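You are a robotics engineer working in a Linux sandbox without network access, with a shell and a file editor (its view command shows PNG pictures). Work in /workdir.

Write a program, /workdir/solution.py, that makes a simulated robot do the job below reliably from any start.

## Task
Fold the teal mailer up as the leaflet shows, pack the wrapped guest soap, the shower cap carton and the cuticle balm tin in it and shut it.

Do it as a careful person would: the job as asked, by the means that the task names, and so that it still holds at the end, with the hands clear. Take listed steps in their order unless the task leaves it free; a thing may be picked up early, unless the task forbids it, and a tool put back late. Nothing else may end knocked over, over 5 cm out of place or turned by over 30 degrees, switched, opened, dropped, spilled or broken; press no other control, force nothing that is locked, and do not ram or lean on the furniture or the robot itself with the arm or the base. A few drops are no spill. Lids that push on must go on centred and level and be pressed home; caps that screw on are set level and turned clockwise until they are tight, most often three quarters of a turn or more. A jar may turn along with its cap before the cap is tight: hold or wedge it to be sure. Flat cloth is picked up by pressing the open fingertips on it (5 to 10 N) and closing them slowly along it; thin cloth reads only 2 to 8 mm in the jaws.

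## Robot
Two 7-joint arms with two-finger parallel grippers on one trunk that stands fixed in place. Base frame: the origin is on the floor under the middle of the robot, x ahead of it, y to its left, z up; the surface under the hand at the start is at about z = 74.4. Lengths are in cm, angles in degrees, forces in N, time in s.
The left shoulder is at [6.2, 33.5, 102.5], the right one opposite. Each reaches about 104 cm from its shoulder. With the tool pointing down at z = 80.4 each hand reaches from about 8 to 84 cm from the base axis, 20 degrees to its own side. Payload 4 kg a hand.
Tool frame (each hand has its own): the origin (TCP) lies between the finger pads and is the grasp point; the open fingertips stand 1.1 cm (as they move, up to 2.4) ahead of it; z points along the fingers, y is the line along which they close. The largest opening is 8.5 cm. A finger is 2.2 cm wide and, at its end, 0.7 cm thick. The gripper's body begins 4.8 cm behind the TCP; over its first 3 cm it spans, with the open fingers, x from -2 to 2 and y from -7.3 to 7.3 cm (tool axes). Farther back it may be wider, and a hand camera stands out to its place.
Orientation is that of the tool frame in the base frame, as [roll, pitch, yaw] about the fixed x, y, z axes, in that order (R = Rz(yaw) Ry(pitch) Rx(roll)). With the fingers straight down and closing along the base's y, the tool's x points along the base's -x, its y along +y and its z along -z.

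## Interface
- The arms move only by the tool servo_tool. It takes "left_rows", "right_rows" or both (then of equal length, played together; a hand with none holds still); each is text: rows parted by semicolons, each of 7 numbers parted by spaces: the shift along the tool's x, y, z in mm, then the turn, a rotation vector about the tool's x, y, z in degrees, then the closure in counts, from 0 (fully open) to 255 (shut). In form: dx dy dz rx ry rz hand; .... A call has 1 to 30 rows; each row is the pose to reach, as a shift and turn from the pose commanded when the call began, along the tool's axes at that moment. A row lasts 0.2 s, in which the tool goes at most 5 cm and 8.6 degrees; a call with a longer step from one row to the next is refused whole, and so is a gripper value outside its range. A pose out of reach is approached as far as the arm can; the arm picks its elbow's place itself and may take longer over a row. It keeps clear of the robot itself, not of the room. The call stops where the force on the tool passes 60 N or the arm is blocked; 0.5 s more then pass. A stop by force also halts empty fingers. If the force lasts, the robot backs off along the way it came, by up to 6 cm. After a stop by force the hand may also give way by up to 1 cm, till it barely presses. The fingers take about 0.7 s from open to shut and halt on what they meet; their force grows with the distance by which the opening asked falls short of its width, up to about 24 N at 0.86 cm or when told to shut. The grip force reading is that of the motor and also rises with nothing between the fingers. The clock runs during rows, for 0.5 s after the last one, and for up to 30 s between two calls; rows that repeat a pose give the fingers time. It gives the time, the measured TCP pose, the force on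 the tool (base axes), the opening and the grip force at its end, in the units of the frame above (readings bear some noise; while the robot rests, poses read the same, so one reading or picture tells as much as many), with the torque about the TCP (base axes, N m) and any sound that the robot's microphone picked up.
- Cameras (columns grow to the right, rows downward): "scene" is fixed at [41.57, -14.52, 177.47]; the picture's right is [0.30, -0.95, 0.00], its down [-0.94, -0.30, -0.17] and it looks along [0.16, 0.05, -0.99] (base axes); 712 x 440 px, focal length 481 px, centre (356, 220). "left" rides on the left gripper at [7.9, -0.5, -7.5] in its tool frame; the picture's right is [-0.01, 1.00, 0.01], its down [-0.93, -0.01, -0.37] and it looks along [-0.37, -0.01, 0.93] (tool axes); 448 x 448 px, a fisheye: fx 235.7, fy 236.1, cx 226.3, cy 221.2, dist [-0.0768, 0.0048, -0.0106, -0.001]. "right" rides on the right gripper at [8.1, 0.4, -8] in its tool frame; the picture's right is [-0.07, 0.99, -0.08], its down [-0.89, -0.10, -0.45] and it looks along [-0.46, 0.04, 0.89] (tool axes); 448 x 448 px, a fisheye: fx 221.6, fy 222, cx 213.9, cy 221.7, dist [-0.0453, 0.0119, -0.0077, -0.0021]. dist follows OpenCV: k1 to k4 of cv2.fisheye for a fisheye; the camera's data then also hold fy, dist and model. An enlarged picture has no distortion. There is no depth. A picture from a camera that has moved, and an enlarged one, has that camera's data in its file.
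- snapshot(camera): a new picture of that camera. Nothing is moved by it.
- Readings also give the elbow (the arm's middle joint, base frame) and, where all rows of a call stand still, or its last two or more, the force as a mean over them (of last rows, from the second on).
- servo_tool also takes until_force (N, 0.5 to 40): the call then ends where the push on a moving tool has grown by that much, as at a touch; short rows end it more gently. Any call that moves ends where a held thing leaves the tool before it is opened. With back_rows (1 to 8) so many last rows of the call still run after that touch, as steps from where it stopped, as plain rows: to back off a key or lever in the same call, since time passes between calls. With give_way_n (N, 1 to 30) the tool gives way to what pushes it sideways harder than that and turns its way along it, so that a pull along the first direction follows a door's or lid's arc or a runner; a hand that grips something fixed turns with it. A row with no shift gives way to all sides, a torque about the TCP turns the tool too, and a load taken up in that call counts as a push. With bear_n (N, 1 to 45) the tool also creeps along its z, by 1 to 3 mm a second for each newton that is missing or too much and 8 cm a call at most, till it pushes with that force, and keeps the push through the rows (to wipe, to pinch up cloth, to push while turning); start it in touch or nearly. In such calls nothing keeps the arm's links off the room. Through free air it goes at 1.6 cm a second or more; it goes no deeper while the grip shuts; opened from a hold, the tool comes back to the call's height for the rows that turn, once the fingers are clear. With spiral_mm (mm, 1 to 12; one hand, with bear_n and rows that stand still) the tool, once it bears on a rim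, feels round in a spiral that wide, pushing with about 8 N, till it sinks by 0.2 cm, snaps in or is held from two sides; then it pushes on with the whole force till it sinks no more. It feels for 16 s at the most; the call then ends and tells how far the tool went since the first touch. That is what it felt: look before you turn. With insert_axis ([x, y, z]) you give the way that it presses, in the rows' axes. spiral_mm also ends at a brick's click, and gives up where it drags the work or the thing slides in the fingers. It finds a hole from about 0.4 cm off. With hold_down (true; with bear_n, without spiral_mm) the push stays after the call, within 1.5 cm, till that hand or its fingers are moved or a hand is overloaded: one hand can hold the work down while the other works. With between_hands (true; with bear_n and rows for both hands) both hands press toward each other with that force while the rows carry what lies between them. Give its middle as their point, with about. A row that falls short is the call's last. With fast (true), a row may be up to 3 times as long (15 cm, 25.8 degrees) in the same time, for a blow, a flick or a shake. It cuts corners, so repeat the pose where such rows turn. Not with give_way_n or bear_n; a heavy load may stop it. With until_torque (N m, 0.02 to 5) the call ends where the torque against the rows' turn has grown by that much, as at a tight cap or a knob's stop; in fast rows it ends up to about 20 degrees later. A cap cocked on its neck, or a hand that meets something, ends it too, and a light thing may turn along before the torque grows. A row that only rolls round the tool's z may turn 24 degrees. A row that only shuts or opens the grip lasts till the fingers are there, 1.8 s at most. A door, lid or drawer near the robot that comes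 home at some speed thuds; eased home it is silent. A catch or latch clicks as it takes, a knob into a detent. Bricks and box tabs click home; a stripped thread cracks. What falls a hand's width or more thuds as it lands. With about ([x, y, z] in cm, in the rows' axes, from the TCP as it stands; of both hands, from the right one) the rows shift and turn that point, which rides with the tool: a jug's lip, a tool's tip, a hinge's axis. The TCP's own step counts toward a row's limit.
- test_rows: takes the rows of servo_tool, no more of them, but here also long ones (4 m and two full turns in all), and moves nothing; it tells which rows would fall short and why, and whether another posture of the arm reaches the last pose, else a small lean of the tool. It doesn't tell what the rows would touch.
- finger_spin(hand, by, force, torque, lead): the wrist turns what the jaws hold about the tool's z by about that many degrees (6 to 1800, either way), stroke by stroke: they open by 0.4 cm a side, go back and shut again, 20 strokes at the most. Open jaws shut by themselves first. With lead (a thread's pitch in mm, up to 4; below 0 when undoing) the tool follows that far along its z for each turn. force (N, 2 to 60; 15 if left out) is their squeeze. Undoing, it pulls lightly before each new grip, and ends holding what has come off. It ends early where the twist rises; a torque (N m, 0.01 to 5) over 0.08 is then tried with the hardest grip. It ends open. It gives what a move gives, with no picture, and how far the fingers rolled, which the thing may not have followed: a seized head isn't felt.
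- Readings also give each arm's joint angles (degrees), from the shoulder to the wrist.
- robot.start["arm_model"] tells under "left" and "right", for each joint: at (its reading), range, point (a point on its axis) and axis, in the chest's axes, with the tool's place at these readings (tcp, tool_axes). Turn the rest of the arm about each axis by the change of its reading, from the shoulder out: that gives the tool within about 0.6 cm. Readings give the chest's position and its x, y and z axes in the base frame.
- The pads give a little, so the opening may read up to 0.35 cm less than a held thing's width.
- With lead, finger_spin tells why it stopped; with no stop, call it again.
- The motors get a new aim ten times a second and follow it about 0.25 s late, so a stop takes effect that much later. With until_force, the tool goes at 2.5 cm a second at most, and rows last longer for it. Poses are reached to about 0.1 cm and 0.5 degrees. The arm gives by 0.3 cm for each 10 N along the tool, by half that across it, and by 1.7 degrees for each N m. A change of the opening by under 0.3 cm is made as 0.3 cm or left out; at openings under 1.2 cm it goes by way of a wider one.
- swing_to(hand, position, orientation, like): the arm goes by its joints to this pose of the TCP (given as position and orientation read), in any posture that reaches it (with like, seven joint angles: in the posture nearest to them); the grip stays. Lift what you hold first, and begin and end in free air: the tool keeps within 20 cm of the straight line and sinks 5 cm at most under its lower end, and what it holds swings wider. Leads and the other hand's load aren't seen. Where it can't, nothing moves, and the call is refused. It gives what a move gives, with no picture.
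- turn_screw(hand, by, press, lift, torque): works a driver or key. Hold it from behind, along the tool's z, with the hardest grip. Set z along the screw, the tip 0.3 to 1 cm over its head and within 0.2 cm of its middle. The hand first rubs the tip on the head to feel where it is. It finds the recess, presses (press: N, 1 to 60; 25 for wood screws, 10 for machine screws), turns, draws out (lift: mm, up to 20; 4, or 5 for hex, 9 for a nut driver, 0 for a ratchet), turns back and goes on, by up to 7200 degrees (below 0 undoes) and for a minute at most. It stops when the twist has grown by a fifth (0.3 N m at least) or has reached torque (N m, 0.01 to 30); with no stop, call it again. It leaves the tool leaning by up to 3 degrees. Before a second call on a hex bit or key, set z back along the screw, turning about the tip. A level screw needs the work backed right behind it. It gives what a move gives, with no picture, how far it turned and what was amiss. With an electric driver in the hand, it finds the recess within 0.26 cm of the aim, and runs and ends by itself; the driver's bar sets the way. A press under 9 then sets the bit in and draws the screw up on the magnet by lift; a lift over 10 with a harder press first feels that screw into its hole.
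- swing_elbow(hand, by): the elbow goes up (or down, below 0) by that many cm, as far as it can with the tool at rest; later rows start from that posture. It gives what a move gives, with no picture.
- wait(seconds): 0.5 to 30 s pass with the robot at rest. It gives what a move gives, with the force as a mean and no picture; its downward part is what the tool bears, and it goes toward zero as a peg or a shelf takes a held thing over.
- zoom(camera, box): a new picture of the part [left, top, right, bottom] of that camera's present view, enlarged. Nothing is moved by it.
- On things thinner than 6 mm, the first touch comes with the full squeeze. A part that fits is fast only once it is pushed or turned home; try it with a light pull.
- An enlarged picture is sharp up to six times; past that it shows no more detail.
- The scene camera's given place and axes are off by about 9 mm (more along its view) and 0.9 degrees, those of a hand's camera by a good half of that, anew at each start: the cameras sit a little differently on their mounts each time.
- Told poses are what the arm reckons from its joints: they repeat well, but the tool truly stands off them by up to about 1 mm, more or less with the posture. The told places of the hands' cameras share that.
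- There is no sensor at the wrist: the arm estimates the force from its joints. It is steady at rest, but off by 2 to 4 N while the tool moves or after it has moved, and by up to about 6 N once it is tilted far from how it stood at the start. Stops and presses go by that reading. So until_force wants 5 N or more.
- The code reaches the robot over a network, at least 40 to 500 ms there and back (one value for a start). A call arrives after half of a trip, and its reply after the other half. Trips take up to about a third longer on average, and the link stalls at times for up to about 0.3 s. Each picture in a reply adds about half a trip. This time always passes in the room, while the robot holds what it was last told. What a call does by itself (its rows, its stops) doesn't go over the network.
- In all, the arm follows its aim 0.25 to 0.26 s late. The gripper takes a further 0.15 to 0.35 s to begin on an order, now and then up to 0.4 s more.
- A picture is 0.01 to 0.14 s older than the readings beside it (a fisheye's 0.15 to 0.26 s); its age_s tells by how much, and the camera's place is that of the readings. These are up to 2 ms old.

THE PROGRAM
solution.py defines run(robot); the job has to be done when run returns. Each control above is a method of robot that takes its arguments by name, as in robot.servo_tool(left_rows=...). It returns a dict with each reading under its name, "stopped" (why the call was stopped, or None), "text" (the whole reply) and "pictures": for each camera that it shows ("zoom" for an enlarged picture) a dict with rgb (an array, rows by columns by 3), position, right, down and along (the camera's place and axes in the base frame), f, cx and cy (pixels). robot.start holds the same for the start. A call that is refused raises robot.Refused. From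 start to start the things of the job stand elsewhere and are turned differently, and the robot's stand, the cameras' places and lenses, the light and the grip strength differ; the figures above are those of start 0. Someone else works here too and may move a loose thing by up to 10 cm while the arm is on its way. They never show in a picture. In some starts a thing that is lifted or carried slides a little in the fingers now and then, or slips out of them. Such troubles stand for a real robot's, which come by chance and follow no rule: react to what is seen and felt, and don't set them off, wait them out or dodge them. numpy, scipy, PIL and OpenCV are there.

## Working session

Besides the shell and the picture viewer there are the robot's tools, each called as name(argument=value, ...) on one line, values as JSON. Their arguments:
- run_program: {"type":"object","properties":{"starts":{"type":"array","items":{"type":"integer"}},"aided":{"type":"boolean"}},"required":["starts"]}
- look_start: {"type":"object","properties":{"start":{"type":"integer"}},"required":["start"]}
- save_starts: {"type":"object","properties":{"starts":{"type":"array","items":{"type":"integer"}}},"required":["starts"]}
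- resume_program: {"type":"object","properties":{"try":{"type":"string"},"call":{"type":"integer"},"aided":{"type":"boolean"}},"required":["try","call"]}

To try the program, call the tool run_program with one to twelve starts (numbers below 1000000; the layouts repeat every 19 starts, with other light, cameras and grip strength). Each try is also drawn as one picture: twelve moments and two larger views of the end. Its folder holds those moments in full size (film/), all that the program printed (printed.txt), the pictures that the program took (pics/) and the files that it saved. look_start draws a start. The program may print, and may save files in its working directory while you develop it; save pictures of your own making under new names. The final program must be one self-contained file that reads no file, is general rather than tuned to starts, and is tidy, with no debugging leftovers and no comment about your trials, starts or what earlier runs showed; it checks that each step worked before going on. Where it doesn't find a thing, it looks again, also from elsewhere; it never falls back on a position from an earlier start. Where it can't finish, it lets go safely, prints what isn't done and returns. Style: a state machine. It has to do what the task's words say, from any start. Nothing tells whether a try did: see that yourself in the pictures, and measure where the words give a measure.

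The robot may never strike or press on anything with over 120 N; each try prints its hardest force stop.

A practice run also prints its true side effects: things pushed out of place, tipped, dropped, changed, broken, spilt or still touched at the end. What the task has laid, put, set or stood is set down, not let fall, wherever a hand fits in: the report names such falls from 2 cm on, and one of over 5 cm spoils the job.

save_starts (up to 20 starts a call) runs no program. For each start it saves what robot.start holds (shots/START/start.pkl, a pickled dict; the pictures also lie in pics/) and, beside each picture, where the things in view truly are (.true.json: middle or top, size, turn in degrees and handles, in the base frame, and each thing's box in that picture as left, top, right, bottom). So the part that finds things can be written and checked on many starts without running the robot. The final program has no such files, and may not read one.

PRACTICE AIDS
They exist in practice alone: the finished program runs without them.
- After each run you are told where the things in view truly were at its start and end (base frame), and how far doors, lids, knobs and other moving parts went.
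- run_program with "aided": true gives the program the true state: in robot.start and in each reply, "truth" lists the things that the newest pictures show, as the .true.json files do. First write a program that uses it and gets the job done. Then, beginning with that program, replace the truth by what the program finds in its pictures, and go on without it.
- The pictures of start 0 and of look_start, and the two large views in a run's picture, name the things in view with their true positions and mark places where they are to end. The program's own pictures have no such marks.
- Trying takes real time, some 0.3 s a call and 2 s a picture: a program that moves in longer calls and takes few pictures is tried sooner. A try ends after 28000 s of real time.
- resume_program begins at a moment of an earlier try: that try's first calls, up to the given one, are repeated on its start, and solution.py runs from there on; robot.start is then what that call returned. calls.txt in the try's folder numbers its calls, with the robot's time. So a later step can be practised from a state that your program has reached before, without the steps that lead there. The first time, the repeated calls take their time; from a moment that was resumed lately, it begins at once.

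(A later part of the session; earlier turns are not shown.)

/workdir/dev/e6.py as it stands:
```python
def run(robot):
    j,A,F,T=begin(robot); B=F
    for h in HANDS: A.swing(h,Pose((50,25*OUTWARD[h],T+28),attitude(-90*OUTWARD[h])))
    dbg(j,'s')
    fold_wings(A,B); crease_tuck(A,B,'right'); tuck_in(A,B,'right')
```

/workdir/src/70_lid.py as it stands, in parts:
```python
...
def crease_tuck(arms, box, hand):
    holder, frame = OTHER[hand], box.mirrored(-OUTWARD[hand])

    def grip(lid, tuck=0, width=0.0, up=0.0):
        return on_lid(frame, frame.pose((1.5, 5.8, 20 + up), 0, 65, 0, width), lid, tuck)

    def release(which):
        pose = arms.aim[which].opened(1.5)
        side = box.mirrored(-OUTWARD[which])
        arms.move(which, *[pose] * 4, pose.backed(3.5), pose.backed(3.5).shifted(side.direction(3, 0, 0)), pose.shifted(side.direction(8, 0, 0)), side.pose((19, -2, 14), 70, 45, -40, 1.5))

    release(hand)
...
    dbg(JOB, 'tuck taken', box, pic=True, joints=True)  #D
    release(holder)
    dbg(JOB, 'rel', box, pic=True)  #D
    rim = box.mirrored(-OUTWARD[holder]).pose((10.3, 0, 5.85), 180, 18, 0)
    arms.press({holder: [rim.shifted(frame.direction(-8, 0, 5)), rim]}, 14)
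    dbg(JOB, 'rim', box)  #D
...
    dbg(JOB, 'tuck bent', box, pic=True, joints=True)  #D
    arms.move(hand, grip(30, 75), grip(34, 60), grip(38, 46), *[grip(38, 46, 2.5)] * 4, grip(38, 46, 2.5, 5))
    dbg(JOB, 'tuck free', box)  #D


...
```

View /workdir/dev/v.png

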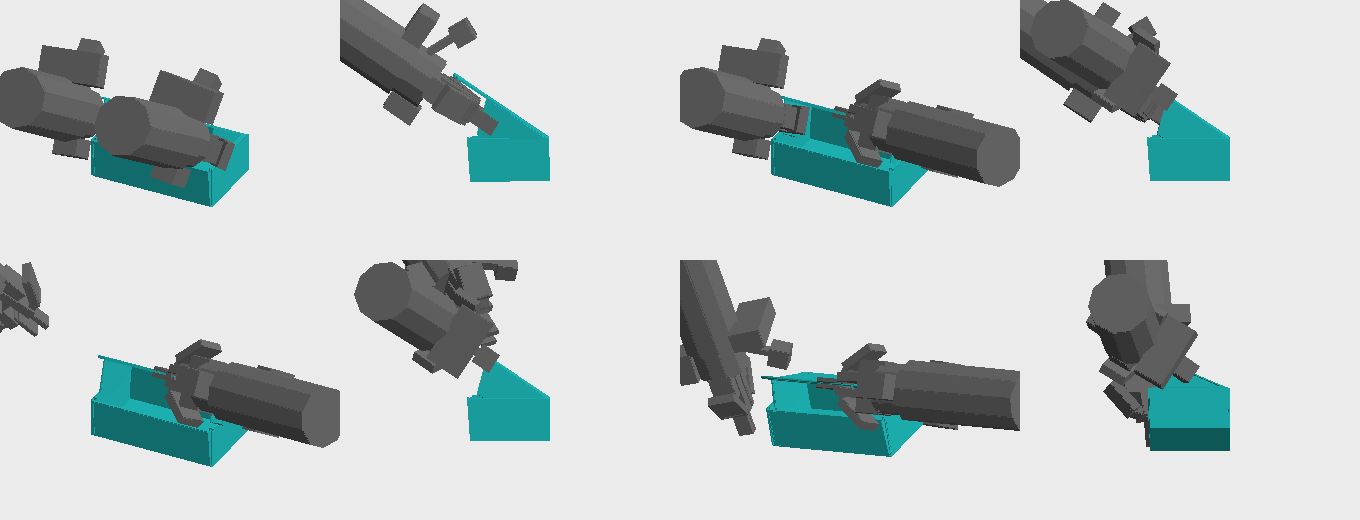

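```bash
cd /workdir && sed -i "s/except Exception: traceback.print_exc(limit=-3); print(r.report()); r.zoom()/except Exception: print(traceback.format_exc(limit=-2)); r.quiet=0; G['dbg'](G['JOB'],'CRASH',pic=True)/" dev/M && N=4 dev/M e6.py "quiet=0,items=0,box=(54,0,-90),sets={'ear':89,' wall':90,'front wall':86,'back wall':86}" 2>&1| grep -E '^(rel|CRASH)'
```

```text
rel #12 t=23 |l[-19. -2. 14.] F[0 0 0] w1.5 |r[ 1.5 -5.9 13.8] F[0 0 0] w0.2 |M[0.2 0.4 0.1] -1 0 bw=92 fw=87 lbe=89 lfe=89 liw=100 llw=88 low=90 lwt=80 l=54 rbe=90 rfe=89 riw=100 rlw=88 row=90 rwt=80  >> base/lbe:2 base/rbe:2 l.pad1/llw:1 r.pad0/tf:32 r.pad1/tf:32 WARN {'l:j4': 145.0, 'l:SHORT': 1.6}
CRASH #21 t=34 |l[-10.3 0. 0.7] F[0 0 0] w0.0 |r[ 1.5 -5.9 13.8] F[0 0 1] w0.2 |M[4.4 1. 1.8] -17 10 bw=92 fw=87 lbe=89 lfe=89 liw=100 llw=88 low=90 lwt=80 l=64 rbe=90 rfe=89 riw=100 rlw=88 row=90 rwt=80 tf=-8  >> base/lbe:2 base/rbe:2 r.knee0/tf:23 r.pad0/tf:55 r.pad1/tf:56
```

```bash
cd /workdir && sed -i "s/^    arms.press({holder: \[rim.shifted/    arms.move(holder, rim.shifted(frame.direction(-8, 0, 5))); dbg(JOB,'rel2',box); arms.move(holder, rim.raised(2)); dbg(JOB,'rel3',box); arms.move(holder, rim.raised(.5)); dbg(JOB,'rel4',box); arms.move(holder, rim.raised(-.5)); dbg(JOB,'rel5',box)  #X\n&/" src/70_lid.py && N=4 dev/M e6.py "quiet=0,items=0,box=(54,0,-90),sets={'ear':89,' wall':90,'front wall':86,'back wall':86}" 2>&1| grep -E '^(rel|CRASH)' | sed -E 's/[lr](be|fe|iw|ow|wt)=[0-9-]+ //g'; sed -i '/#X$/d' src/70_lid.py
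```

```text
rel #12 t=23 |l[-19. -2. 14.] F[0 0 0] w1.5 |r[ 1.5 -5.9 13.8] F[0 0 0] w0.2 |M[0.2 0.4 0.1] -1 0 bw=92 fw=87 llw=88 l=54 rlw=88  >> base/lbe:2 base/rbe:2 l.pad1/llw:1 r.pad0/tf:32 r.pad1/tf:32 WARN {'l:j4': 145.0, 'l:SHORT': 1.6}
rel2 #13 t=26 |l[-18.3 -0. 10.8] F[0 0 0] w0.0 |r[ 1.5 -5.9 13.8] F[-3 -2 -1] w0.1 |M[1.2 0.8 0.5] -5 2 bw=92 fw=87 llw=88 l=57 rlw=88 tf=-2  >> r.pad0/tf:36 r.pad1/tf:38
rel3 #14 t=27 |l[-10.3 -0. 7.8] F[0 0 0] w0.0 |r[ 1.5 -5.9 13.8] F[1 0 2] w0.1 |M[1.9 1.1 0.8] -7 4 bw=92 fw=87 llw=88 l=59 rlw=88 tf=-4  >> r.pad0/tf:37 r.pad1/tf:37
rel4 #15 t=28 |l[-10.3 -0. 6.3] F[0 0 0] w0.0 |r[ 1.5 -5.9 13.9] F[-1 1 0] w0.1 |M[2.3 1.2 0.9] -9 5 bw=92 fw=87 llw=88 l=60 rlw=88 tf=-5  >> r.pad0/tf:38 r.pad1/tf:38
rel5 #16 t=29 |l[-10.3 -0. 5.3] F[0 0 0] w0.0 |r[ 1.5 -5.9 13.9] F[0 2 5] w0.1 |M[3. 1.3 1.2] -11 6 bw=92 fw=87 llw=88 l=62 rlw=88 tf=-6  >> r.pad0/tf:40 r.pad1/tf:41
CRASH #25 t=38 |l[-10.3 -0. 0.7] F[0 0 0] w0.0 |r[ 1.5 -5.9 13.8] F[0 0 0] w0.2 |M[4.5 0.3 2. ] -18 11 bw=92 fw=87 llw=88 l=63 rlw=88 tf=-7  >> base/lbe:2 base/rbe:2 r.knee0/tf:23 r.knee1/tf:0 r.pad0/tf:55 r.pad1/tf:56
```

```bash
cd /workdir && ls && ls src dev && wc -l src/* dev/*.py && cat src/10_core.py
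```

```text
dev
pics
runs
shots
solution.py
src
start0
dev:
B
L
M
P
all0.png
all1.png
debug.py
e1.py
e2.py
e3.py
e4.py
e5.py
e6.py
e_side.py
geo.py
lay.png
leaf.png
lib0.py
mock.py
ortho.png
ortho.py
outline.py
v.png

src:
10_core.py
20_mailer.py
40_slide.py
50_walls.py
70_lid.py
  255 src/10_core.py
    4 src/20_mailer.py
   41 src/40_slide.py
  166 src/50_walls.py
   73 src/70_lid.py
   71 dev/debug.py
    8 dev/e1.py
   13 dev/e2.py
   16 dev/e3.py
    9 dev/e4.py
    9 dev/e5.py
    5 dev/e6.py
   24 dev/e_side.py
   17 dev/geo.py
   87 dev/lib0.py
  166 dev/mock.py
   13 dev/ortho.py
   25 dev/outline.py
 1002 total
import math
import re

import cv2
import numpy as np
from scipy.ndimage import map_coordinates
from scipy.optimize import least_squares
from scipy.spatial.transform import Rotation

# ------------------------------------------------------------------ geometry

X, Y, Z = np.eye(3)
HANDS = ('left', 'right')
OTHER = {'left': 'right', 'right': 'left'}
OUTWARD = {'left': 1, 'right': -1}
FINGER_WIDTH, FINGER_THICKNESS, WIDE_OPEN = 2.2, 0.65, 8.5


class Setback(Exception):
    """A step did not have the effect that it should have had."""


def vec(*values):
    return np.array(values, float)


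def norm(v):
    return float(np.linalg.norm(v))


def unit(v):
    return np.asarray(v, float) / norm(v)


def sin(degrees):
    return math.sin(math.radians(degrees))


def cos(degrees):
    return math.cos(math.radians(degrees))


def compass(degrees):
    return vec(cos(degrees), sin(degrees), 0)


def bearing(v):
    return math.degrees(math.atan2(v[1], v[0]))


def wrap(degrees, middle=0.0, period=360.0):
    return (degrees - middle + period / 2) % period - period / 2 + middle


def rotation(rotvec):
    return cv2.Rodrigues(np.radians(np.asarray(rotvec, float)))[0]


def rotvec_of(matrix):
    return Rotation.from_matrix(matrix).as_rotvec(degrees=True)


def attitude(heading, lean=0.0, toward=0.0):
    """Fingers down with the camera at `heading`, then the wrist leant over `toward` a bearing."""
    x = compass(heading)
    return rotation(compass(toward + 90) * lean) @ np.column_stack([x, np.cross(-Z, x), -Z])


def tip_ahead(width):
    """How far the fingertips stand ahead of the TCP at this opening."""
    return math.sqrt(5.75 ** 2 - (width / 2 - 0.57) ** 2) - 3.3


class Pose:
    """A hand: the point midway between its fingertips, its axes and its opening."""

    def __init__(self, tip, axes, width=0.0):
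        self.tip, self.axes, self.width = np.asarray(tip, float), axes, width

    @property
    def tcp(self):
        return self.tip - self.axes[:, 2] * tip_ahead(self.width)

    def shifted(self, by):
        return Pose(self.tip + by, self.axes, self.width)

    def raised(self, by):
        return self.shifted(Z * by)

    def backed(self, by):
        return self.shifted(-self.axes[:, 2] * by)

    def opened(self, width):
        return Pose(self.tip, self.axes, width)

    def with_tcp_kept(self, width):
        return Pose(self.tcp + self.axes[:, 2] * tip_ahead(width), self.axes, width)

    def turned(self, rotvec, about):
        turn = rotation(rotvec)
        return Pose(about + turn @ (self.tip - about), turn @ self.axes, self.width)

    def resting(self, normal):
        """Moved along `normal` till the fingertips just touch the plane through the tip."""
        x, y, _ = np.abs(normal @ self.axes)
        return self.shifted(normal * (x * FINGER_WIDTH / 2 + y * (self.width / 2 + 0.5)))

    def tilt_and_heading(self, hand):
        """The heading is counted the way round that the hand's last joint can go."""
        up = -self.axes[:, 2]
        tilt = compass(bearing(up) + 90) * math.degrees(math.acos(np.clip(up[2], -1, 1)))
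        return tilt, wrap(bearing(rotation(-tilt) @ self.axes[:, 0]), -45 * OUTWARD[hand])


def between(hand, a, b, part):
    (tilt_a, heading_a), (tilt_b, heading_b) = a.tilt_and_heading(hand), b.tilt_and_heading(hand)
    axes = rotation(tilt_a + (tilt_b - tilt_a) * part) @ attitude(heading_a + (heading_b - heading_a) * part)
    return Pose(a.tip + (b.tip - a.tip) * part, axes, a.width + (b.width - a.width) * part)


class Frame:
    """A level frame on the table. With side -1 it is mirrored, so one motion serves either side."""

    def __init__(self, origin, yaw, side=1):
        self.origin, self.yaw, self.side = np.asarray(origin, float), yaw, side
        self.axes = rotation(Z * yaw) * vec(side, 1, 1)

    def mirrored(self, side):
        return Frame(self.origin, self.yaw, side)

    def point(self, *local):
        return self.origin + self.axes @ vec(*local)

    def direction(self, *local):
        return self.axes @ vec(*local)

    def local(self, point):
        return (np.asarray(point, float) - self.origin) @ self.axes

    def pose(self, tip, heading, lean=0.0, toward=0.0, width=0.0):
        heading, toward = (bearing(self.axes @ compass(a)) for a in (heading, toward))
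        return Pose(self.point(*tip), attitude(heading, lean, toward), width)


# ---------------------------------------------------------------------- arms

class Arms:
    """Moves the two hands along lists of poses and keeps their latest readings."""

    ROWS_PER_CALL = 30
    COMPLIANCE = vec(0.04, 0.04, 0.055)
    POSTURE = [-20, 20, -30, 90, 10, 70, 30]

    def __init__(self, robot):
        self.robot, self.reading = robot, robot.start
        self.aim = {hand: self.measured(hand) for hand in HANDS}
        self.preload = {}
        self.heard = ''

    def measured(self, hand):
        axes = Rotation.from_euler('xyz', self.reading[hand + '_orientation'], degrees=True).as_matrix()
        width = self.width(hand)
        return Pose(self.reading[hand + '_position'] + axes[:, 2] * tip_ahead(width), axes, width)

    def width(self, hand):
        return float(np.clip(self.reading[hand + '_gripper_width'], 0, WIDE_OPEN))

    def force(self, hand):
        return vec(*self.reading[hand + '_ft_force'])

    def move(self, hand, *poses, **options):
        return self.together({hand: list(poses)}, **options)

    def together(self, paths, step=4.5, turn=8.0, carrying=False, **options):
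        """Plays the paths in step. Tells whether an asked-for touch ended them."""
        rows = self._rows({hand: paths.get(hand) or [self.aim[hand]] for hand in HANDS}, step, turn)
        moving = list(paths)
        while rows['left']:
            done = min(len(rows['left']), self.ROWS_PER_CALL)
            texts = {hand + '_rows': self._text(hand, rows[hand][:done]) for hand in moving}
            self.reading = self.robot.servo_tool(**texts, **options)
            dbg_reply(self.reading)  #D
            text, stopped = self.reading['text'], self.reading['stopped']
            self.heard += text
            for hand in HANDS:
                self.aim[hand] = rows[hand][done - 1]
                if stopped or hand + ' hand out of reach' in text:
                    self.aim[hand] = self.measured(hand).with_tcp_kept(self.aim[hand].width)
            if stopped and 'left the tool' in stopped:
                if carrying:
                    raise Setback('what the hand held has slipped out')
                row = re.search(r'row (\d+)', stopped)
                done, moving = max(1, min(int(row.group(1)) if row else done, done - 1)), HANDS
            elif stopped and 'until_force' in options:
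                return True
            elif stopped:
                raise Setback('an arm was stopped: %s' % stopped)
            elif any(norm(self.aim[hand].tip - rows[hand][done - 1].tip) > 1.5 for hand in HANDS):
                raise Setback('a pose is out of reach')
            rows = {hand: poses[done:] for hand, poses in rows.items()}
        return False

    def _rows(self, paths, step, turn):
        rows = {hand: [self.aim[hand]] for hand in paths}
        for index in range(max(map(len, paths.values()))):
            legs = {hand: (rows[hand][-1], path[min(index, len(path) - 1)]) for hand, path in paths.items()}
            count = 1
            for hand, (a, b) in legs.items():
                probes = [between(hand, a, b, part) for part in np.linspace(0, 1, 5)]
                for p, q in zip(probes, probes[1:]):
                    need = max(norm(q.tcp - p.tcp) / step, norm(rotvec_of(p.axes.T @ q.axes)) / turn)
                    count = max(count, math.ceil(4 * need))
            for hand, (a, b) in legs.items():
                rows[hand] += [between(hand, a, b, (k + 1) / count) for k in range(count)]
        return {hand: poses[1:] for hand, poses in rows.items()}

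    def _text(self, hand, poses):
        start = self.aim[hand]
        return ';'.join('%.2f %.2f %.2f %.3f %.3f %.3f %d' % (
            *(pose.tcp - start.tcp) @ start.axes * 10, *rotvec_of(start.axes.T @ pose.axes),
            round(255 * (1 - pose.width / WIDE_OPEN))) for pose in poses)

    def swing(self, hand, pose):
        """Goes by the joints into the posture that all other motions start from."""
        orientation = Rotation.from_matrix(pose.axes).as_euler('xyz', degrees=True)
        pose = pose.opened(self.aim[hand].width)
        self.reading = self.robot.swing_to(hand=hand, position=pose.tcp.tolist(),
                                           orientation=orientation.tolist(), like=self.POSTURE)
        dbg_reply(self.reading)  #D
        self.aim[hand] = self.measured(hand).opened(pose.width)

    def press(self, paths, force):
        """Sets the fingertips down at the end of each path and keeps them pushing straight down."""
        self.together({hand: path[:-1] + [path[-1].raised(h) for h in (2, 0.7, 0.5)] for hand, path in paths.items()})
        self.settle({hand: path[-1] for hand, path in paths.items()}, force)

    def settle(self, spots, force):
        """From just above its spot, each hand bears down with that force and without a sideways push."""
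        unloaded = {hand: self.force(hand) for hand in spots}
        self.together({hand: [spot.raised(-0.035 * force)] for hand, spot in spots.items()}, step=0.5)
        for _ in range(6):
            excess = {hand: self.force(hand) - unloaded[hand] - Z * force for hand in spots}
            if all(abs(e[2]) < 0.25 * force and norm(e[:2]) < 0.1 * force + 1 for e in excess.values()):
                break
            self.together({hand: [self.aim[hand].shifted(np.clip(e * self.COMPLIANCE, -0.8, 0.8))]
                           for hand, e in excess.items()}, step=0.5)
        for hand, spot in spots.items():
            self.preload[hand] = self.aim[hand].tip - self.measured(hand).tip
            if (self.force(hand) - unloaded[hand])[2] < 0.4 * force:
                raise Setback('the fingertips found nothing to press on')

    def letting_go(self, hand, lift=2.0):
        """The poses by which a pressing hand leaves its place without dragging it."""
        pose = self.aim[hand].shifted(-self.preload.pop(hand, 0))
        return [pose.raised(0.1), pose.raised(0.5), pose.raised(lift)]
```

```bash
cd /workdir && cat src/20_mailer.py src/40_slide.py src/50_walls.py src/70_lid.py
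```

```text
CARD = 0.2
SLIDE_GAIN = (1.04, 1.1)


# ------------------------------------------------------------------- sliding

def edge_place(table):
    """Where the front wall's end hangs over the table's edge, and the hand that lifts it there."""
    lifter = 'left' if table.yaw < 0 else 'right'
    side = OUTWARD[lifter]
    across = np.interp(table.origin[0], (32, 44), (13, 4))
    return Frame(table.point(8, -side * across, 0), table.yaw - 90 - 45 * side), lifter


def work_place(table, yaw, across=0.0):
    return Frame(vec(max(table.origin[0] + 9, 47), across, table.origin[2]), yaw)


def slide(arms, table, box, goal, pressable):
    """Slides the blank toward the goal with a fingertip of each hand, as far as one hold allows."""
    pivot = box.point(0, 4, 0)
    shift, twist = (goal.point(0, 4, 0) - pivot) * SLIDE_GAIN[0], wrap(goal.yaw - box.yaw) * SLIDE_GAIN[1]
    early, late = np.clip(np.linspace(0, 1.6, 9), 0, 1), np.clip(np.linspace(-0.3, 1, 9), 0, 1)
    shifts, twists = (late, early) if shift @ table.axes[:, 0] > 0 else (early, late)
    for most in (110, 80, 50, 25, 0):
        turn = float(np.clip(twist, -most, most))
        tracks = [np.array([pivot + shift * s + rotation(Z * turn * t) @ (box.point(u, v, CARD) - pivot)
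                            for s, t in zip(shifts, twists)]) for u, v in pressable]
        tracks = [t for t in tracks if table.local(t)[:, 0].min() > 3 and 32 < t[:, 0].min() and t[:, 0].max() < 69]
        pairs = [(a, b) for a in tracks for b in tracks if norm(a[0] - b[0]) > 19 and (a - b)[:, 1].min() > 10
                 and all(norm(p[:2] - (6, 33.5 * s)) < 69 for t, s in ((a, 1), (b, -1)) for p in t)]
        if pairs:
            break
    else:
        raise Setback('the blank offers no hold to slide it by')
    pair = max(pairs, key=lambda p: min((p[0] - p[1])[:, 1].min(), 24) - 0.2 * norm((p[0][0] + p[1][0]) / 2 - pivot))
    paths = {hand: [Pose(p, attitude(-25 * OUTWARD[hand] + turn * (t - 0.5))) for p, t in zip(track, twists)]
             for hand, track in zip(HANDS, pair)}
    arms.press({hand: [path[0].raised(9), path[0]] for hand, path in paths.items()}, 8)
    arms.together({hand: [pose.shifted(arms.aim[hand].tip - path[0].tip) for pose in path[1:]]
                   for hand, path in paths.items()}, step=2.5)
    arms.together({hand: arms.letting_go(hand, 10) for hand in HANDS})
    dbg(JOB, 'slid', goal)  #D


# ------------------------------------------------------------------- folding

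def sweep(frame, hinge, flat, radius, angles, *posture):
    """Fingertip poses that push a panel up round its crease; `flat` is the way it lies unfolded."""
    return [frame.pose(vec(*hinge) + radius * (flat * cos(a) + Z * sin(a)), *posture)
            .resting(frame.direction(*(flat * sin(a) - Z * cos(a)))) for a in angles]


def lift_front_wall(arms, box, lifter):
    """From below, where the wall's end hangs over the table's edge."""
    holder, frame = OTHER[lifter], box.mirrored(OUTWARD[lifter])
    posture = (55, 48, -125)
    arms.together({lifter: [frame.pose((5, -11, 4), 90, 20, -140)], holder: [frame.pose((1, 3, 4), 90, 25, 90, 7)]})
    arms.press({holder: [frame.pose((1, 3, CARD), 90, 25, 90, 7).resting(Z)]}, 22)
    arms.move(lifter, *[frame.pose(tip, *posture) for tip in ((6.5, -13, 1.0), (6.5, -13, 0.5))])
    dbg(JOB, 'over', frame, joints=True)  #D
    if arms.move(lifter, frame.pose((6.5, -13, -1.9), *posture), until_force=9):
        raise Setback('the table reaches farther out than it looked')
    under = [frame.pose((7.2, -5.4 - 5.8 * cos(a), 5.8 * sin(a) - 1.9), *posture) for a in (0, 0, 15, 30)]
    arms.move(lifter, *under, *sweep(frame, (7.2, -5.6, 0.1), -Y, 4.3, range(45, 136, 15), *posture), step=1)
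    dbg(JOB, 'up', frame, joints=True)  #D
    arms.move(lifter, *sweep(frame, (7.2, -5.6, 0.1), -Y, 4.3, (110, 85, 60), *posture),
              frame.pose((7, -12, 3), 75, 30, -135), frame.pose((6, -12, 9), 110))
    arms.move(holder, *arms.letting_go(holder, 8))
    dbg(JOB, 'free', frame)  #D


def wall_grip(box, hand, angle=90, width=0.0):
    """The pose in which a hand holds the front wall, standing at that angle, by its faces."""
    frame = box.mirrored(-OUTWARD[hand])
    return frame.pose((4.2, -5.6, 3.3), 180, 28, 0, width).turned(box.axes[:, 0] * (90 - angle), box.point(0, -5.6, 0.1))


def take_wall(arms, box, hand, angle):
    grip = wall_grip(box, hand, angle)
    arms.move(hand, grip.opened(4).backed(7), grip.opened(4).backed(5), grip.opened(4), grip.opened(2), *[grip] * 4)


def leave_wall(arms, hand):
    grip = arms.aim[hand]
    arms.move(hand, *[grip.opened(2.5)] * 4, grip.opened(2.5).backed(8))


def crease_back_wall(arms, box, holder):
    """The lid is pinned to the table and the base is carried over it by the front wall."""
    pinner = OTHER[holder]
    frame = box.mirrored(-OUTWARD[pinner])

    def carried(angle):
        wall = np.interp(angle, (0, 50), (70, 90))
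        return wall_grip(box, holder, wall).shifted(box.direction(0, 1 - cos(angle), sin(angle)) * 11.2)

    spot = frame.pose((6.5, 20.5, CARD), 90, 35, 0).resting(Z)
    arms.press({pinner: [spot.raised(8), spot]}, 14)
    arms.move(holder, *map(carried, np.linspace(0, 141, 15)), step=2)
    dbg(JOB, 'back over', box, pic=True)  #D
    arms.move(holder, *map(carried, np.linspace(141, 75, 7)))
    arms.move(pinner, *arms.letting_go(pinner), frame.pose((22, 17, 5), 90, 35, 0), frame.pose((28, 10, 12), 90, 35, 0))
    arms.move(holder, *map(carried, np.linspace(75, 0, 8)))
    dbg(JOB, 'back up', box, pic=True)  #D


def fold_ears(arms, box, hand):
    """Both ears of one side go far inward, so that they spring back to nearly square."""
    frame = box.mirrored(-OUTWARD[hand])

    def pushing(end, wall, angle, *posture):
        up, inward = vec(0, end * cos(wall), sin(wall)), vec(0, -end * sin(wall), cos(wall))
        tip = vec(9.33, 5.6 * end, 0.1) + up * 2.6 + 3.8 * (X * cos(angle) + inward * sin(angle))
        pose = frame.pose(tip, *posture).resting(frame.direction(*(X * sin(angle) - inward * cos(angle))))
        return pose.raised(max(0, 1.4 - frame.local(pose.tip)[2]))

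    def back(angle):
        return pushing(1, np.interp(angle, (-35, 60, 180), (54, 64, 43)), angle,
                       *(np.interp(angle, (60, 150), ends) for ends in ((180, 140), (58, 45), (0, -40))))

    def front(angle):
        return pushing(-1, 90, angle, 130, 20, np.interp(angle, (0, 150), (-50, 20)))

    arms.together({hand: [back(-35).backed(9), back(-35)], OTHER[hand]: [wall_grip(box, OTHER[hand])]})
    arms.move(hand, *map(back, range(-20, 181, 20)))
    dbg(JOB, 'back ear', frame, pic=True)  #D
    arms.move(hand, *map(back, (140, 115, 90, 70)), back(70).backed(8), front(-30).raised(7), front(-30))
    arms.move(hand, *map(front, range(-20, 171, 19)))
    dbg(JOB, 'front ear', frame)  #D
    arms.move(hand, *map(front, (140, 115, 90, 65)), front(65).backed(8))
    dbg(JOB, 'ears', frame, pic=True)  #D


def side_push(frame, outer, top, roll=0):
    """The pose that pushes a side to these angles of its outer wall and of each crease at its top."""
    inner = outer + 2 * top
    spot = vec(9.58, -0.5, 0.1) + sum(length * vec(cos(a), 0, sin(a)) for length, a in ((5.8, outer), (0.49, outer + top), (2.9, inner)))
    finger = spot + vec(sin(inner), 0, -cos(inner)) * np.interp(top, (0, 45, 80), (0.6, 0.5, 0.15))
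    lean = np.interp(top, (33, 45, 65), (50, 35, 0)) + roll * 1.6
    width = max(0, np.interp(top, (0, 10, 45, 58), (0, 10.6, 10.3, 9.8)) - finger[0]) / cos(lean)
    pose = frame.pose(finger + X * width / 2, 90, 26, -90, width)
    return tipped(frame, pose.turned(frame.direction(0, lean, 0) * frame.side, frame.point(*finger)), roll)


def tipped(frame, pose, roll):
    return pose.turned(frame.direction(0, -roll, 0) * frame.side, frame.point(-9.58, 0, 0))


def raise_side(arms, box, hand, wall_angle):
    """The holder tips the box so that the hand gets under the side and can stand it up."""
    holder, frame = OTHER[hand], box.mirrored(-OUTWARD[hand])
    grip = wall_grip(box, holder, wall_angle)
    start = side_push(frame, 0, 0, 20).raised(-3)
    arms.together({holder: [grip, tipped(frame, grip, 20)], hand: [start.shifted(frame.direction(7, 0, rise)) for rise in (7, 0)]})
    arms.move(hand, start)
    dbg(JOB, 'under', frame)  #D
    rising = [(outer, np.interp(outer, (0, 60), (20, 0))) for outer in range(0, 91, 10)]
    arms.together({holder: [tipped(frame, grip, roll) for _, roll in rising],
                   hand: [side_push(frame, outer, 0, roll) for outer, roll in rising]})
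    dbg(JOB, 'raised', frame)  #D


def hold_walls(arms, box, hand):
    """One finger stands the back wall up from behind, the other presses the front ear down."""
    frame = box.mirrored(-OUTWARD[hand])

    def pose(*tip):
        return frame.pose(tip, 180, 70, 0, WIDE_OPEN)

    arms.move(hand, pose(20, 4, 12), pose(17, 11, 8), pose(9.5, 11, 7.8), pose(9.5, 6, 8), pose(8.3, 1.9, 8), pose(8.3, 1.9, 6.8))
    dbg(JOB, 'upright', frame)  #D
    arms.settle({hand: pose(8.3, 1.9, 6.2)}, 10)
    dbg(JOB, 'held', frame, pic=True)  #D


def roll_side(arms, box, hand):
    frame = box.mirrored(-OUTWARD[hand])
    arms.move(hand, *[side_push(frame, 90, top) for top in range(5, 81, 5)], step=0.4)
    dbg(JOB, 'rolled', frame)  #D
    arms.move(hand, *[frame.pose((u, 0, z), 90, 26, -90, w) for u, z, w in ((8.8, 2.6, 2.2), (8.8, 1.2, 2.4), (9.1, 1.2, 1.4), *[(9.35, 1.2, 0)] * 5)], step=0.5)
    dbg(JOB, 'squeezed', frame)  #D
    arms.move(hand, *[arms.aim[hand].opened(3)] * 4, arms.aim[hand].opened(3).backed(8))
    dbg(JOB, 'side', frame, pic=True)  #D


def first_side(arms, box, hand):
    holder, frame = OTHER[hand], box.mirrored(-OUTWARD[hand])
    raise_side(arms, box, hand, 70)
    arms.together({hand: [side_push(frame, a, 0) for a in (75, 60, 45)] + [side_push(frame, 35, 0).shifted(frame.direction(*by)) for by in ((3, 0, 0), (5, 0, 8))],
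                   holder: [wall_grip(box, holder)]})
    take_wall(arms, box, hand, 90)
    leave_wall(arms, holder)
    hold_walls(arms, box, holder)
    leave_wall(arms, hand)
    arms.move(hand, *[side_push(frame, 25, 0).shifted(frame.direction(*by)) for by in ((5, 0, 10), (4, 0, 0))],
              *[side_push(frame, a, 0) for a in range(30, 91, 10)])
    dbg(JOB, 'raised', frame)  #D
    roll_side(arms, box, hand)


def second_side(arms, box, hand):
    holder, frame = OTHER[hand], box.mirrored(-OUTWARD[hand])
    take_wall(arms, box, holder, 90)
    arms.move(hand, *arms.letting_go(hand), arms.aim[hand].raised(2.5).backed(9))
    raise_side(arms, box, hand, 85)
    arms.move(holder, wall_grip(box, holder))
    roll_side(arms, box, hand)
    leave_wall(arms, holder)


# ------------------------------------------------------------------- the lid

def on_lid(box, pose, lid, tuck=0.0):
    """A pose that is given for the upright lid, carried along as the tuck flap and the lid fold."""
    axis = box.direction(box.side, 0, 0)
    return pose.turned(axis * tuck, box.point(0, 5.8, 16.85)).turned(axis * lid, box.point(0, 5.8, 5.9))


def fold_wings(arms, box):
    """Each hand takes a wing and turns it in, and together they lower the wings into the box."""
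    def both(stages, **options):
        paths = {}
        for hand in HANDS:
            frame = box.mirrored(-OUTWARD[hand])
            paths[hand] = [on_lid(frame, frame.pose((11.7, 5.8 + back, 13 + up), 180, 0, 0, width)
                                  .turned(-Z * wing * frame.side, frame.point(8.75, 5.8, 0)), lid)
                           for width, back, up, wing, lid in stages]
        arms.together(paths, **options)

    both([(5, 1, 11, 0, 0), (5, 1, 0, 0, 0), (2.5, 0.5, 0, 0, 0)] + [(0, 0, 0, 0, 0)] * 4)
    dbg(JOB, 'wings taken', box, pic=True)  #D
    both([(0, 0, 0, wing, 0) for wing in range(0, 97, 8)] + [(0, 0, 0.1, 96, lid) for lid in range(0, 57, 7)])
    dbg(JOB, 'wings in', box, pic=True, joints=True)  #D


def crease_tuck(arms, box, hand):
    holder, frame = OTHER[hand], box.mirrored(-OUTWARD[hand])

    def grip(lid, tuck=0, width=0.0, up=0.0):
        return on_lid(frame, frame.pose((1.5, 5.8, 20 + up), 0, 65, 0, width), lid, tuck)

    def release(which):
        pose = arms.aim[which].opened(1.5)
        side = box.mirrored(-OUTWARD[which])
        arms.move(which, *[pose] * 4, pose.backed(3.5), pose.backed(3.5).shifted(side.direction(3, 0, 0)), pose.shifted(side.direction(8, 0, 0)), side.pose((19, -2, 14), 70, 45, -40, 1.5))

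    release(hand)
    arms.move(hand, grip(56, 0, 3, 5).backed(7), grip(56, 0, 3, 4), grip(56, 0, 3), *[grip(56)] * 5)
    dbg(JOB, 'tuck taken', box, pic=True, joints=True)  #D
    release(holder)
    dbg(JOB, 'rel', box, pic=True)  #D
    rim = box.mirrored(-OUTWARD[holder]).pose((10.3, 0, 5.85), 180, 18, 0)
    arms.press({holder: [rim.shifted(frame.direction(-8, 0, 5)), rim]}, 14)
    dbg(JOB, 'rim', box)  #D
    arms.move(hand, *[grip(lid, (56 - lid) * 1.7) for lid in range(52, 27, -4)], *[grip(28, tuck) for tuck in range(55, 96, 8)])
    dbg(JOB, 'tuck bent', box, pic=True, joints=True)  #D
    arms.move(hand, grip(30, 75), grip(34, 60), grip(38, 46), *[grip(38, 46, 2.5)] * 4, grip(38, 46, 2.5, 5))
    dbg(JOB, 'tuck free', box)  #D


def tuck_in(arms, box, hand):
    holder, frame = OTHER[hand], box.mirrored(-OUTWARD[hand])
    back = box.mirrored(-OUTWARD[holder])

    def pushing(lid, tuck):
        spot = on_lid(frame, frame.pose((3, 5.9, 19.8), 90), lid, tuck)
        return Pose(spot.tip, frame.pose((0, 0, 0), 180, 35, -40).axes).resting(spot.axes[:, 0])

    arms.move(hand, pushing(38, 46).shifted(frame.direction(4, -5, 6)), pushing(38, 46).raised(4))
    arms.move(hand, *[pushing(38 + (tuck - 46) / 6, tuck) for tuck in range(46, 111, 8)], step=1)
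    dbg(JOB, 'tuck under', box)  #D
    arms.move(hand, *[pushing(lid, min(110, 176 - lid)) for lid in range(52, 74, 3)], step=1)
    dbg(JOB, 'tuck in', box, pic=True)  #D
    top = [on_lid(back, back.pose((3, 5.9, 14), 90), lid).tip for lid in (55, 65, 75, 82, 90)]
    axes = back.pose((0, 0, 0), 150, 30, 10).axes
    arms.move(holder, *arms.letting_go(holder, 8), *[Pose(tip, axes).resting(Z) for tip in top[:3]])
    arms.move(hand, arms.aim[hand].shifted(frame.direction(0, -3, 1)), arms.aim[hand].shifted(frame.direction(8, -4, 6)))
    arms.move(holder, *[Pose(tip, axes).resting(Z) for tip in top[3:]], step=0.5)
    dbg(JOB, 'pressed', box)  #D
    arms.move(holder, arms.aim[holder].raised(8))
    dbg(JOB, 'shut', box, pic=True)  #D
```

```bash
cd /workdir && cat dev/debug.py dev/e3.py dev/e6.py dev/B dev/M dev/L dev/P
```

```text
import builtins
np.set_printoptions(precision=1,suppress=True,linewidth=200)
def log(*a):
    with open('log.txt','a') as f: builtins.print(*a,file=f)
TRUTH={}; FRESH=set()
def dbg_truth(r):
    for t in r.get('truth',[]):
        n=t['name'].replace('teal mailer ',''); TRUTH[n]=t; FRESH.add(n)
def dbg_reply(r):
    FRESH.clear(); dbg_truth(r)
    for l in r['text'].split('\n'):
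        if not l.startswith(('left_','right_','t:','chest','left joint','right joint','stops so')): log('  !',l[:230])
def true_frame(z=None):
    m=TRUTH['teal mailer']
    return Frame([*m['centre'][:2],m['foot_top_z'][0] if z is None else z],m['yaw'])
class Counted:
    def __init__(s,robot): s.r=robot; s.n=0; s.start=robot.start; s.Refused=robot.Refused
    def __getattr__(s,k):
        def f(**kw):
            s.n+=1; return getattr(s.r,k)(**kw)
        return f
def dbg(job,tag,frame=None,pic=False,joints=False):
    a=job.arms; F=frame or job.box
    if pic:
        c=job.robot.start['pictures'].get('scene') or SCENE
        d=job.box.point(0,2,4)-c['position']; k=c['f']/(d@c['along']); x,y=c['cx']+k*(d@c['right']),c['cy']+k*(d@c['down'])
        dbg_truth(job.robot.zoom(camera='scene',box=[int(max(0,x-28*k)),int(max(0,y-22*k)),int(min(711,x+28*k)),int(min(439,y+22*k))]))
    o='%s #%d t=%.0f'%(tag,job.robot.n,a.reading['t'])
    for h in HANDS: o+=' |%s%s F%s w%.1f'%(h[0],F.local(a.measured(h).tip),np.round(a.force(h)@F.axes).astype(int),a.width(h))+(str(np.round(a.reading[h+'_joint angles']).astype(int)) if joints else '')
    m=TRUTH.get('teal mailer')
    if m: o+=' |M%s %.0f %s '%(F.local(m['centre']),wrap(m['yaw']-F.yaw),m['tilt'])+' '.join('%s=%.0f'%(''.join(x[0] for x in n.split()),t['now']) for n,t in sorted(TRUTH.items()) if 'now' in t and abs(t['now'])>.6 and n in FRESH)
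    log(' '.join(o.split()))
SCENE=MOCK=None
class Dummy: pass
def begin(robot,T=74.8):
    global SCENE,JOB
    j=JOB=Dummy(); j.robot=Counted(robot); j.arms=Arms(j.robot); dbg_truth(robot.start)
    if 'scene' not in robot.start.get('pictures',{}):
        r=j.robot.snapshot(camera='scene'); SCENE=r['pictures']['scene']; dbg_truth(r); j.robot.start=dict(robot.start,pictures={})
    for h in HANDS:
        if j.arms.aim[h].width<.5: j.arms.aim[h]=j.arms.aim[h].with_tcp_kept(0)
    if MOCK: T=MOCK.T
    j.box=true_frame(T); return j,j.arms,j.box,T
def arc(F,hinge,out,radius,angles,*att):
    hinge,out=vec(*hinge),vec(*out)
    return [F.pose(hinge+radius*(out*cos(a)+Z*sin(a)),*att).resting(F.direction(*(out*sin(a)-Z*cos(a)))) for a in angles]
def slide0(j,F,G):
    A=j.arms; d=wrap(G.yaw-F.yaw)*(1.0 if MOCK else 1.22); c=F.point(0,4,.2)
    spots={h:Pose(c+compass(90-d/2)*10*OUTWARD[h],attitude(-30*OUTWARD[h]-d/2)) for h in HANDS}
    A.press({h:[spots[h]] for h in HANDS},9)
    A.together({h:[spots[h].turned(Z*d*f,c).shifted((G.point(0,4,.2)-c)*f+A.aim[h].tip-spots[h].tip) for f in np.linspace(0,1,8)[1:]] for h in HANDS},step=2.5,turn=8); dbg(j,'slid',G)
    A.together({h:A.letting_go(h,3) for h in HANDS})
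PRESS=[(u,v) for u in (-18,-13,-7,0,7,13,18) for v in (-2.5,2.5)]+[(u,v) for u in (-7,0,7) for v in (8.5,14,19,24)]
def goto(j,table,G,tol,atol):
    for _ in range(6):
        j.box=F=true_frame(table.origin[2])
        if norm(F.origin-G.origin)<tol and abs(wrap(F.yaw-G.yaw))<atol: return
        slide(j.arms,table,F,G,PRESS)
def true_table(T):
    e=MOCK.edge if MOCK else (34.2,-2.2)
    return Frame((e[0],0,T),e[1])
def allang(j,tag,F=None):
    """hinge angles of all parts, through zooms on the parts"""
    F=F or j.box
    if not MOCK:
        c=j.robot.start['pictures'].get('scene') or SCENE
        for p in ((0,17,6),(0,-3,2)):
            d=j.box.point(*p)-c['position']; k=c['f']/(d@c['along']); x,y=c['cx']+k*(d@c['right']),c['cy']+k*(d@c['down'])
            dbg_truth(j.robot.zoom(camera='scene',box=[int(max(0,x-13*k)),int(max(0,y-13*k)),int(min(711,x+13*k)),int(min(439,y+13*k))]))
    dbg(j,tag,F)
def run(robot):
    j,A,F,T=begin(robot); table=true_table(T); table=Frame(table.origin+X*.4,.01)
    for h in HANDS: A.swing(h,Pose((45,30*OUTWARD[h],T+25),attitude(-60*OUTWARD[h])))
    G,fr=edge_place(table); goto(j,table,G,1.5,6); ot=OTHER[fr]
    lift_front_wall(A,j.box,fr)
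    A.move(ot,Pose((50,30*OUTWARD[ot],T+15),attitude(0)))
    take_wall(A,j.box,fr,68); dbg(j,'taken',joints=True)
    j.box=B=work_place(table,-90)
    A.move(fr,wall_grip(B,fr,70).raised(.2),wall_grip(B,fr,70),step=2.5); dbg(j,'moved',joints=True)
    crease_back_wall(A,B,fr)
    j.box=B=Frame((51,0,T),-90); A.move(fr,wall_grip(B,fr,80).raised(.1),wall_grip(B,fr,80),step=2.5)
    fold_ears(A,B,ot)
    take_wall(A,B,ot,90); leave_wall(A,fr); dbg(j,'swapped')
    fold_ears(A,B,fr)
    first_side(A,B,fr)
    second_side(A,B,ot)
def run(robot):
    j,A,F,T=begin(robot); B=F
    for h in HANDS: A.swing(h,Pose((50,25*OUTWARD[h],T+28),attitude(-90*OUTWARD[h])))
    dbg(j,'s')
    fold_wings(A,B); crease_tuck(A,B,'right'); tuck_in(A,B,'right')
#!/bin/bash
# build: B exp.py -> experiment build; B -> final build
cd /workdir
if [ -n "$1" ]; then cat src/*.py dev/debug.py dev/$1 > solution.py; else cat src/*.py | grep -v '#D$' > solution.py; fi
python3 -c "import solution" 
#!/usr/bin/env python3
"""M exp.py [kwargs for Mock] : builds the experiment and runs it on the offline replica"""
import sys,glob,os,traceback; os.environ['OMP_NUM_THREADS']=os.environ['OPENBLAS_NUM_THREADS']='1'; sys.path.insert(0,'/workdir/dev')
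import mock,numpy as np,cv2
src=''.join(open(f).read() for f in sorted(glob.glob('/workdir/src/*.py'))+['/workdir/dev/debug.py','/workdir/dev/'+sys.argv[1]])
fn='/tmp/built%d.py'%os.getpid(); open(fn,'w').write(src); G={}; exec(compile(src,fn,'exec'),G)
r=eval('mock.Mock(%s)'%(sys.argv[2] if len(sys.argv)>2 else '')); G['MOCK']=r
def log(*a):
    t=' '.join(map(str,a)); c='' if t.startswith('  !') else r.report()
    if r.quiet==2:
        if 'WARN' in c: print(t.split('#')[0],c[c.index('WARN'):])
    else: print((t.split('#')[0]+t[t.index('|M'):] if r.quiet and '|M' in t else t)+('  >> '+c if c else ''))
G['log']=log
try: G['run'](r)
except Exception: print(traceback.format_exc(limit=-2)); r.quiet=0; G['dbg'](G['JOB'],'CRASH',pic=True)
if r.frames:
    f=r.frames[-int(os.environ.get('N',4)):]; f+=[f[0]*0]*(len(f)%2); cv2.imwrite('/workdir/dev/v.png',np.vstack([np.hstack(f[i:i+2]) for i in range(0,len(f),2)]))
#!/bin/bash
cd /workdir; date; cat $(ls -d runs/* | tail -1)/log.txt
#!/usr/bin/env python3
import sys,glob,cv2,numpy as np
pat=sys.argv[1] if len(sys.argv)>1 else 'zoom'
run=sorted(glob.glob('/workdir/runs/'+(sys.argv[2] if len(sys.argv)>2 else '')+'*'))[-1]
f=sorted(glob.glob(run+'/pics/*'+pat+'*.png'))
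if len(sys.argv)>3: f=eval('f['+sys.argv[3]+']')
print(f)
a=[cv2.imread(x) for x in f]; H=440
a=[cv2.resize(x,(x.shape[1]*H//x.shape[0],H)) for x in a]
for x,n in zip(a,f): cv2.putText(x,n.split('/')[-1],(3,15),0,.5,(0,0,255),1)
rows=[[]]
for x in a:
    if sum(y.shape[1] for y in rows[-1])+x.shape[1]>1440: rows.append([])
    rows[-1].append(x)
rows=[np.hstack(r) for r in rows]; W=max(r.shape[1] for r in rows)
cv2.imwrite('/workdir/dev/v.png',np.vstack([np.pad(r,((0,0),(0,W-r.shape[1]),(0,0))) for r in rows]))
```

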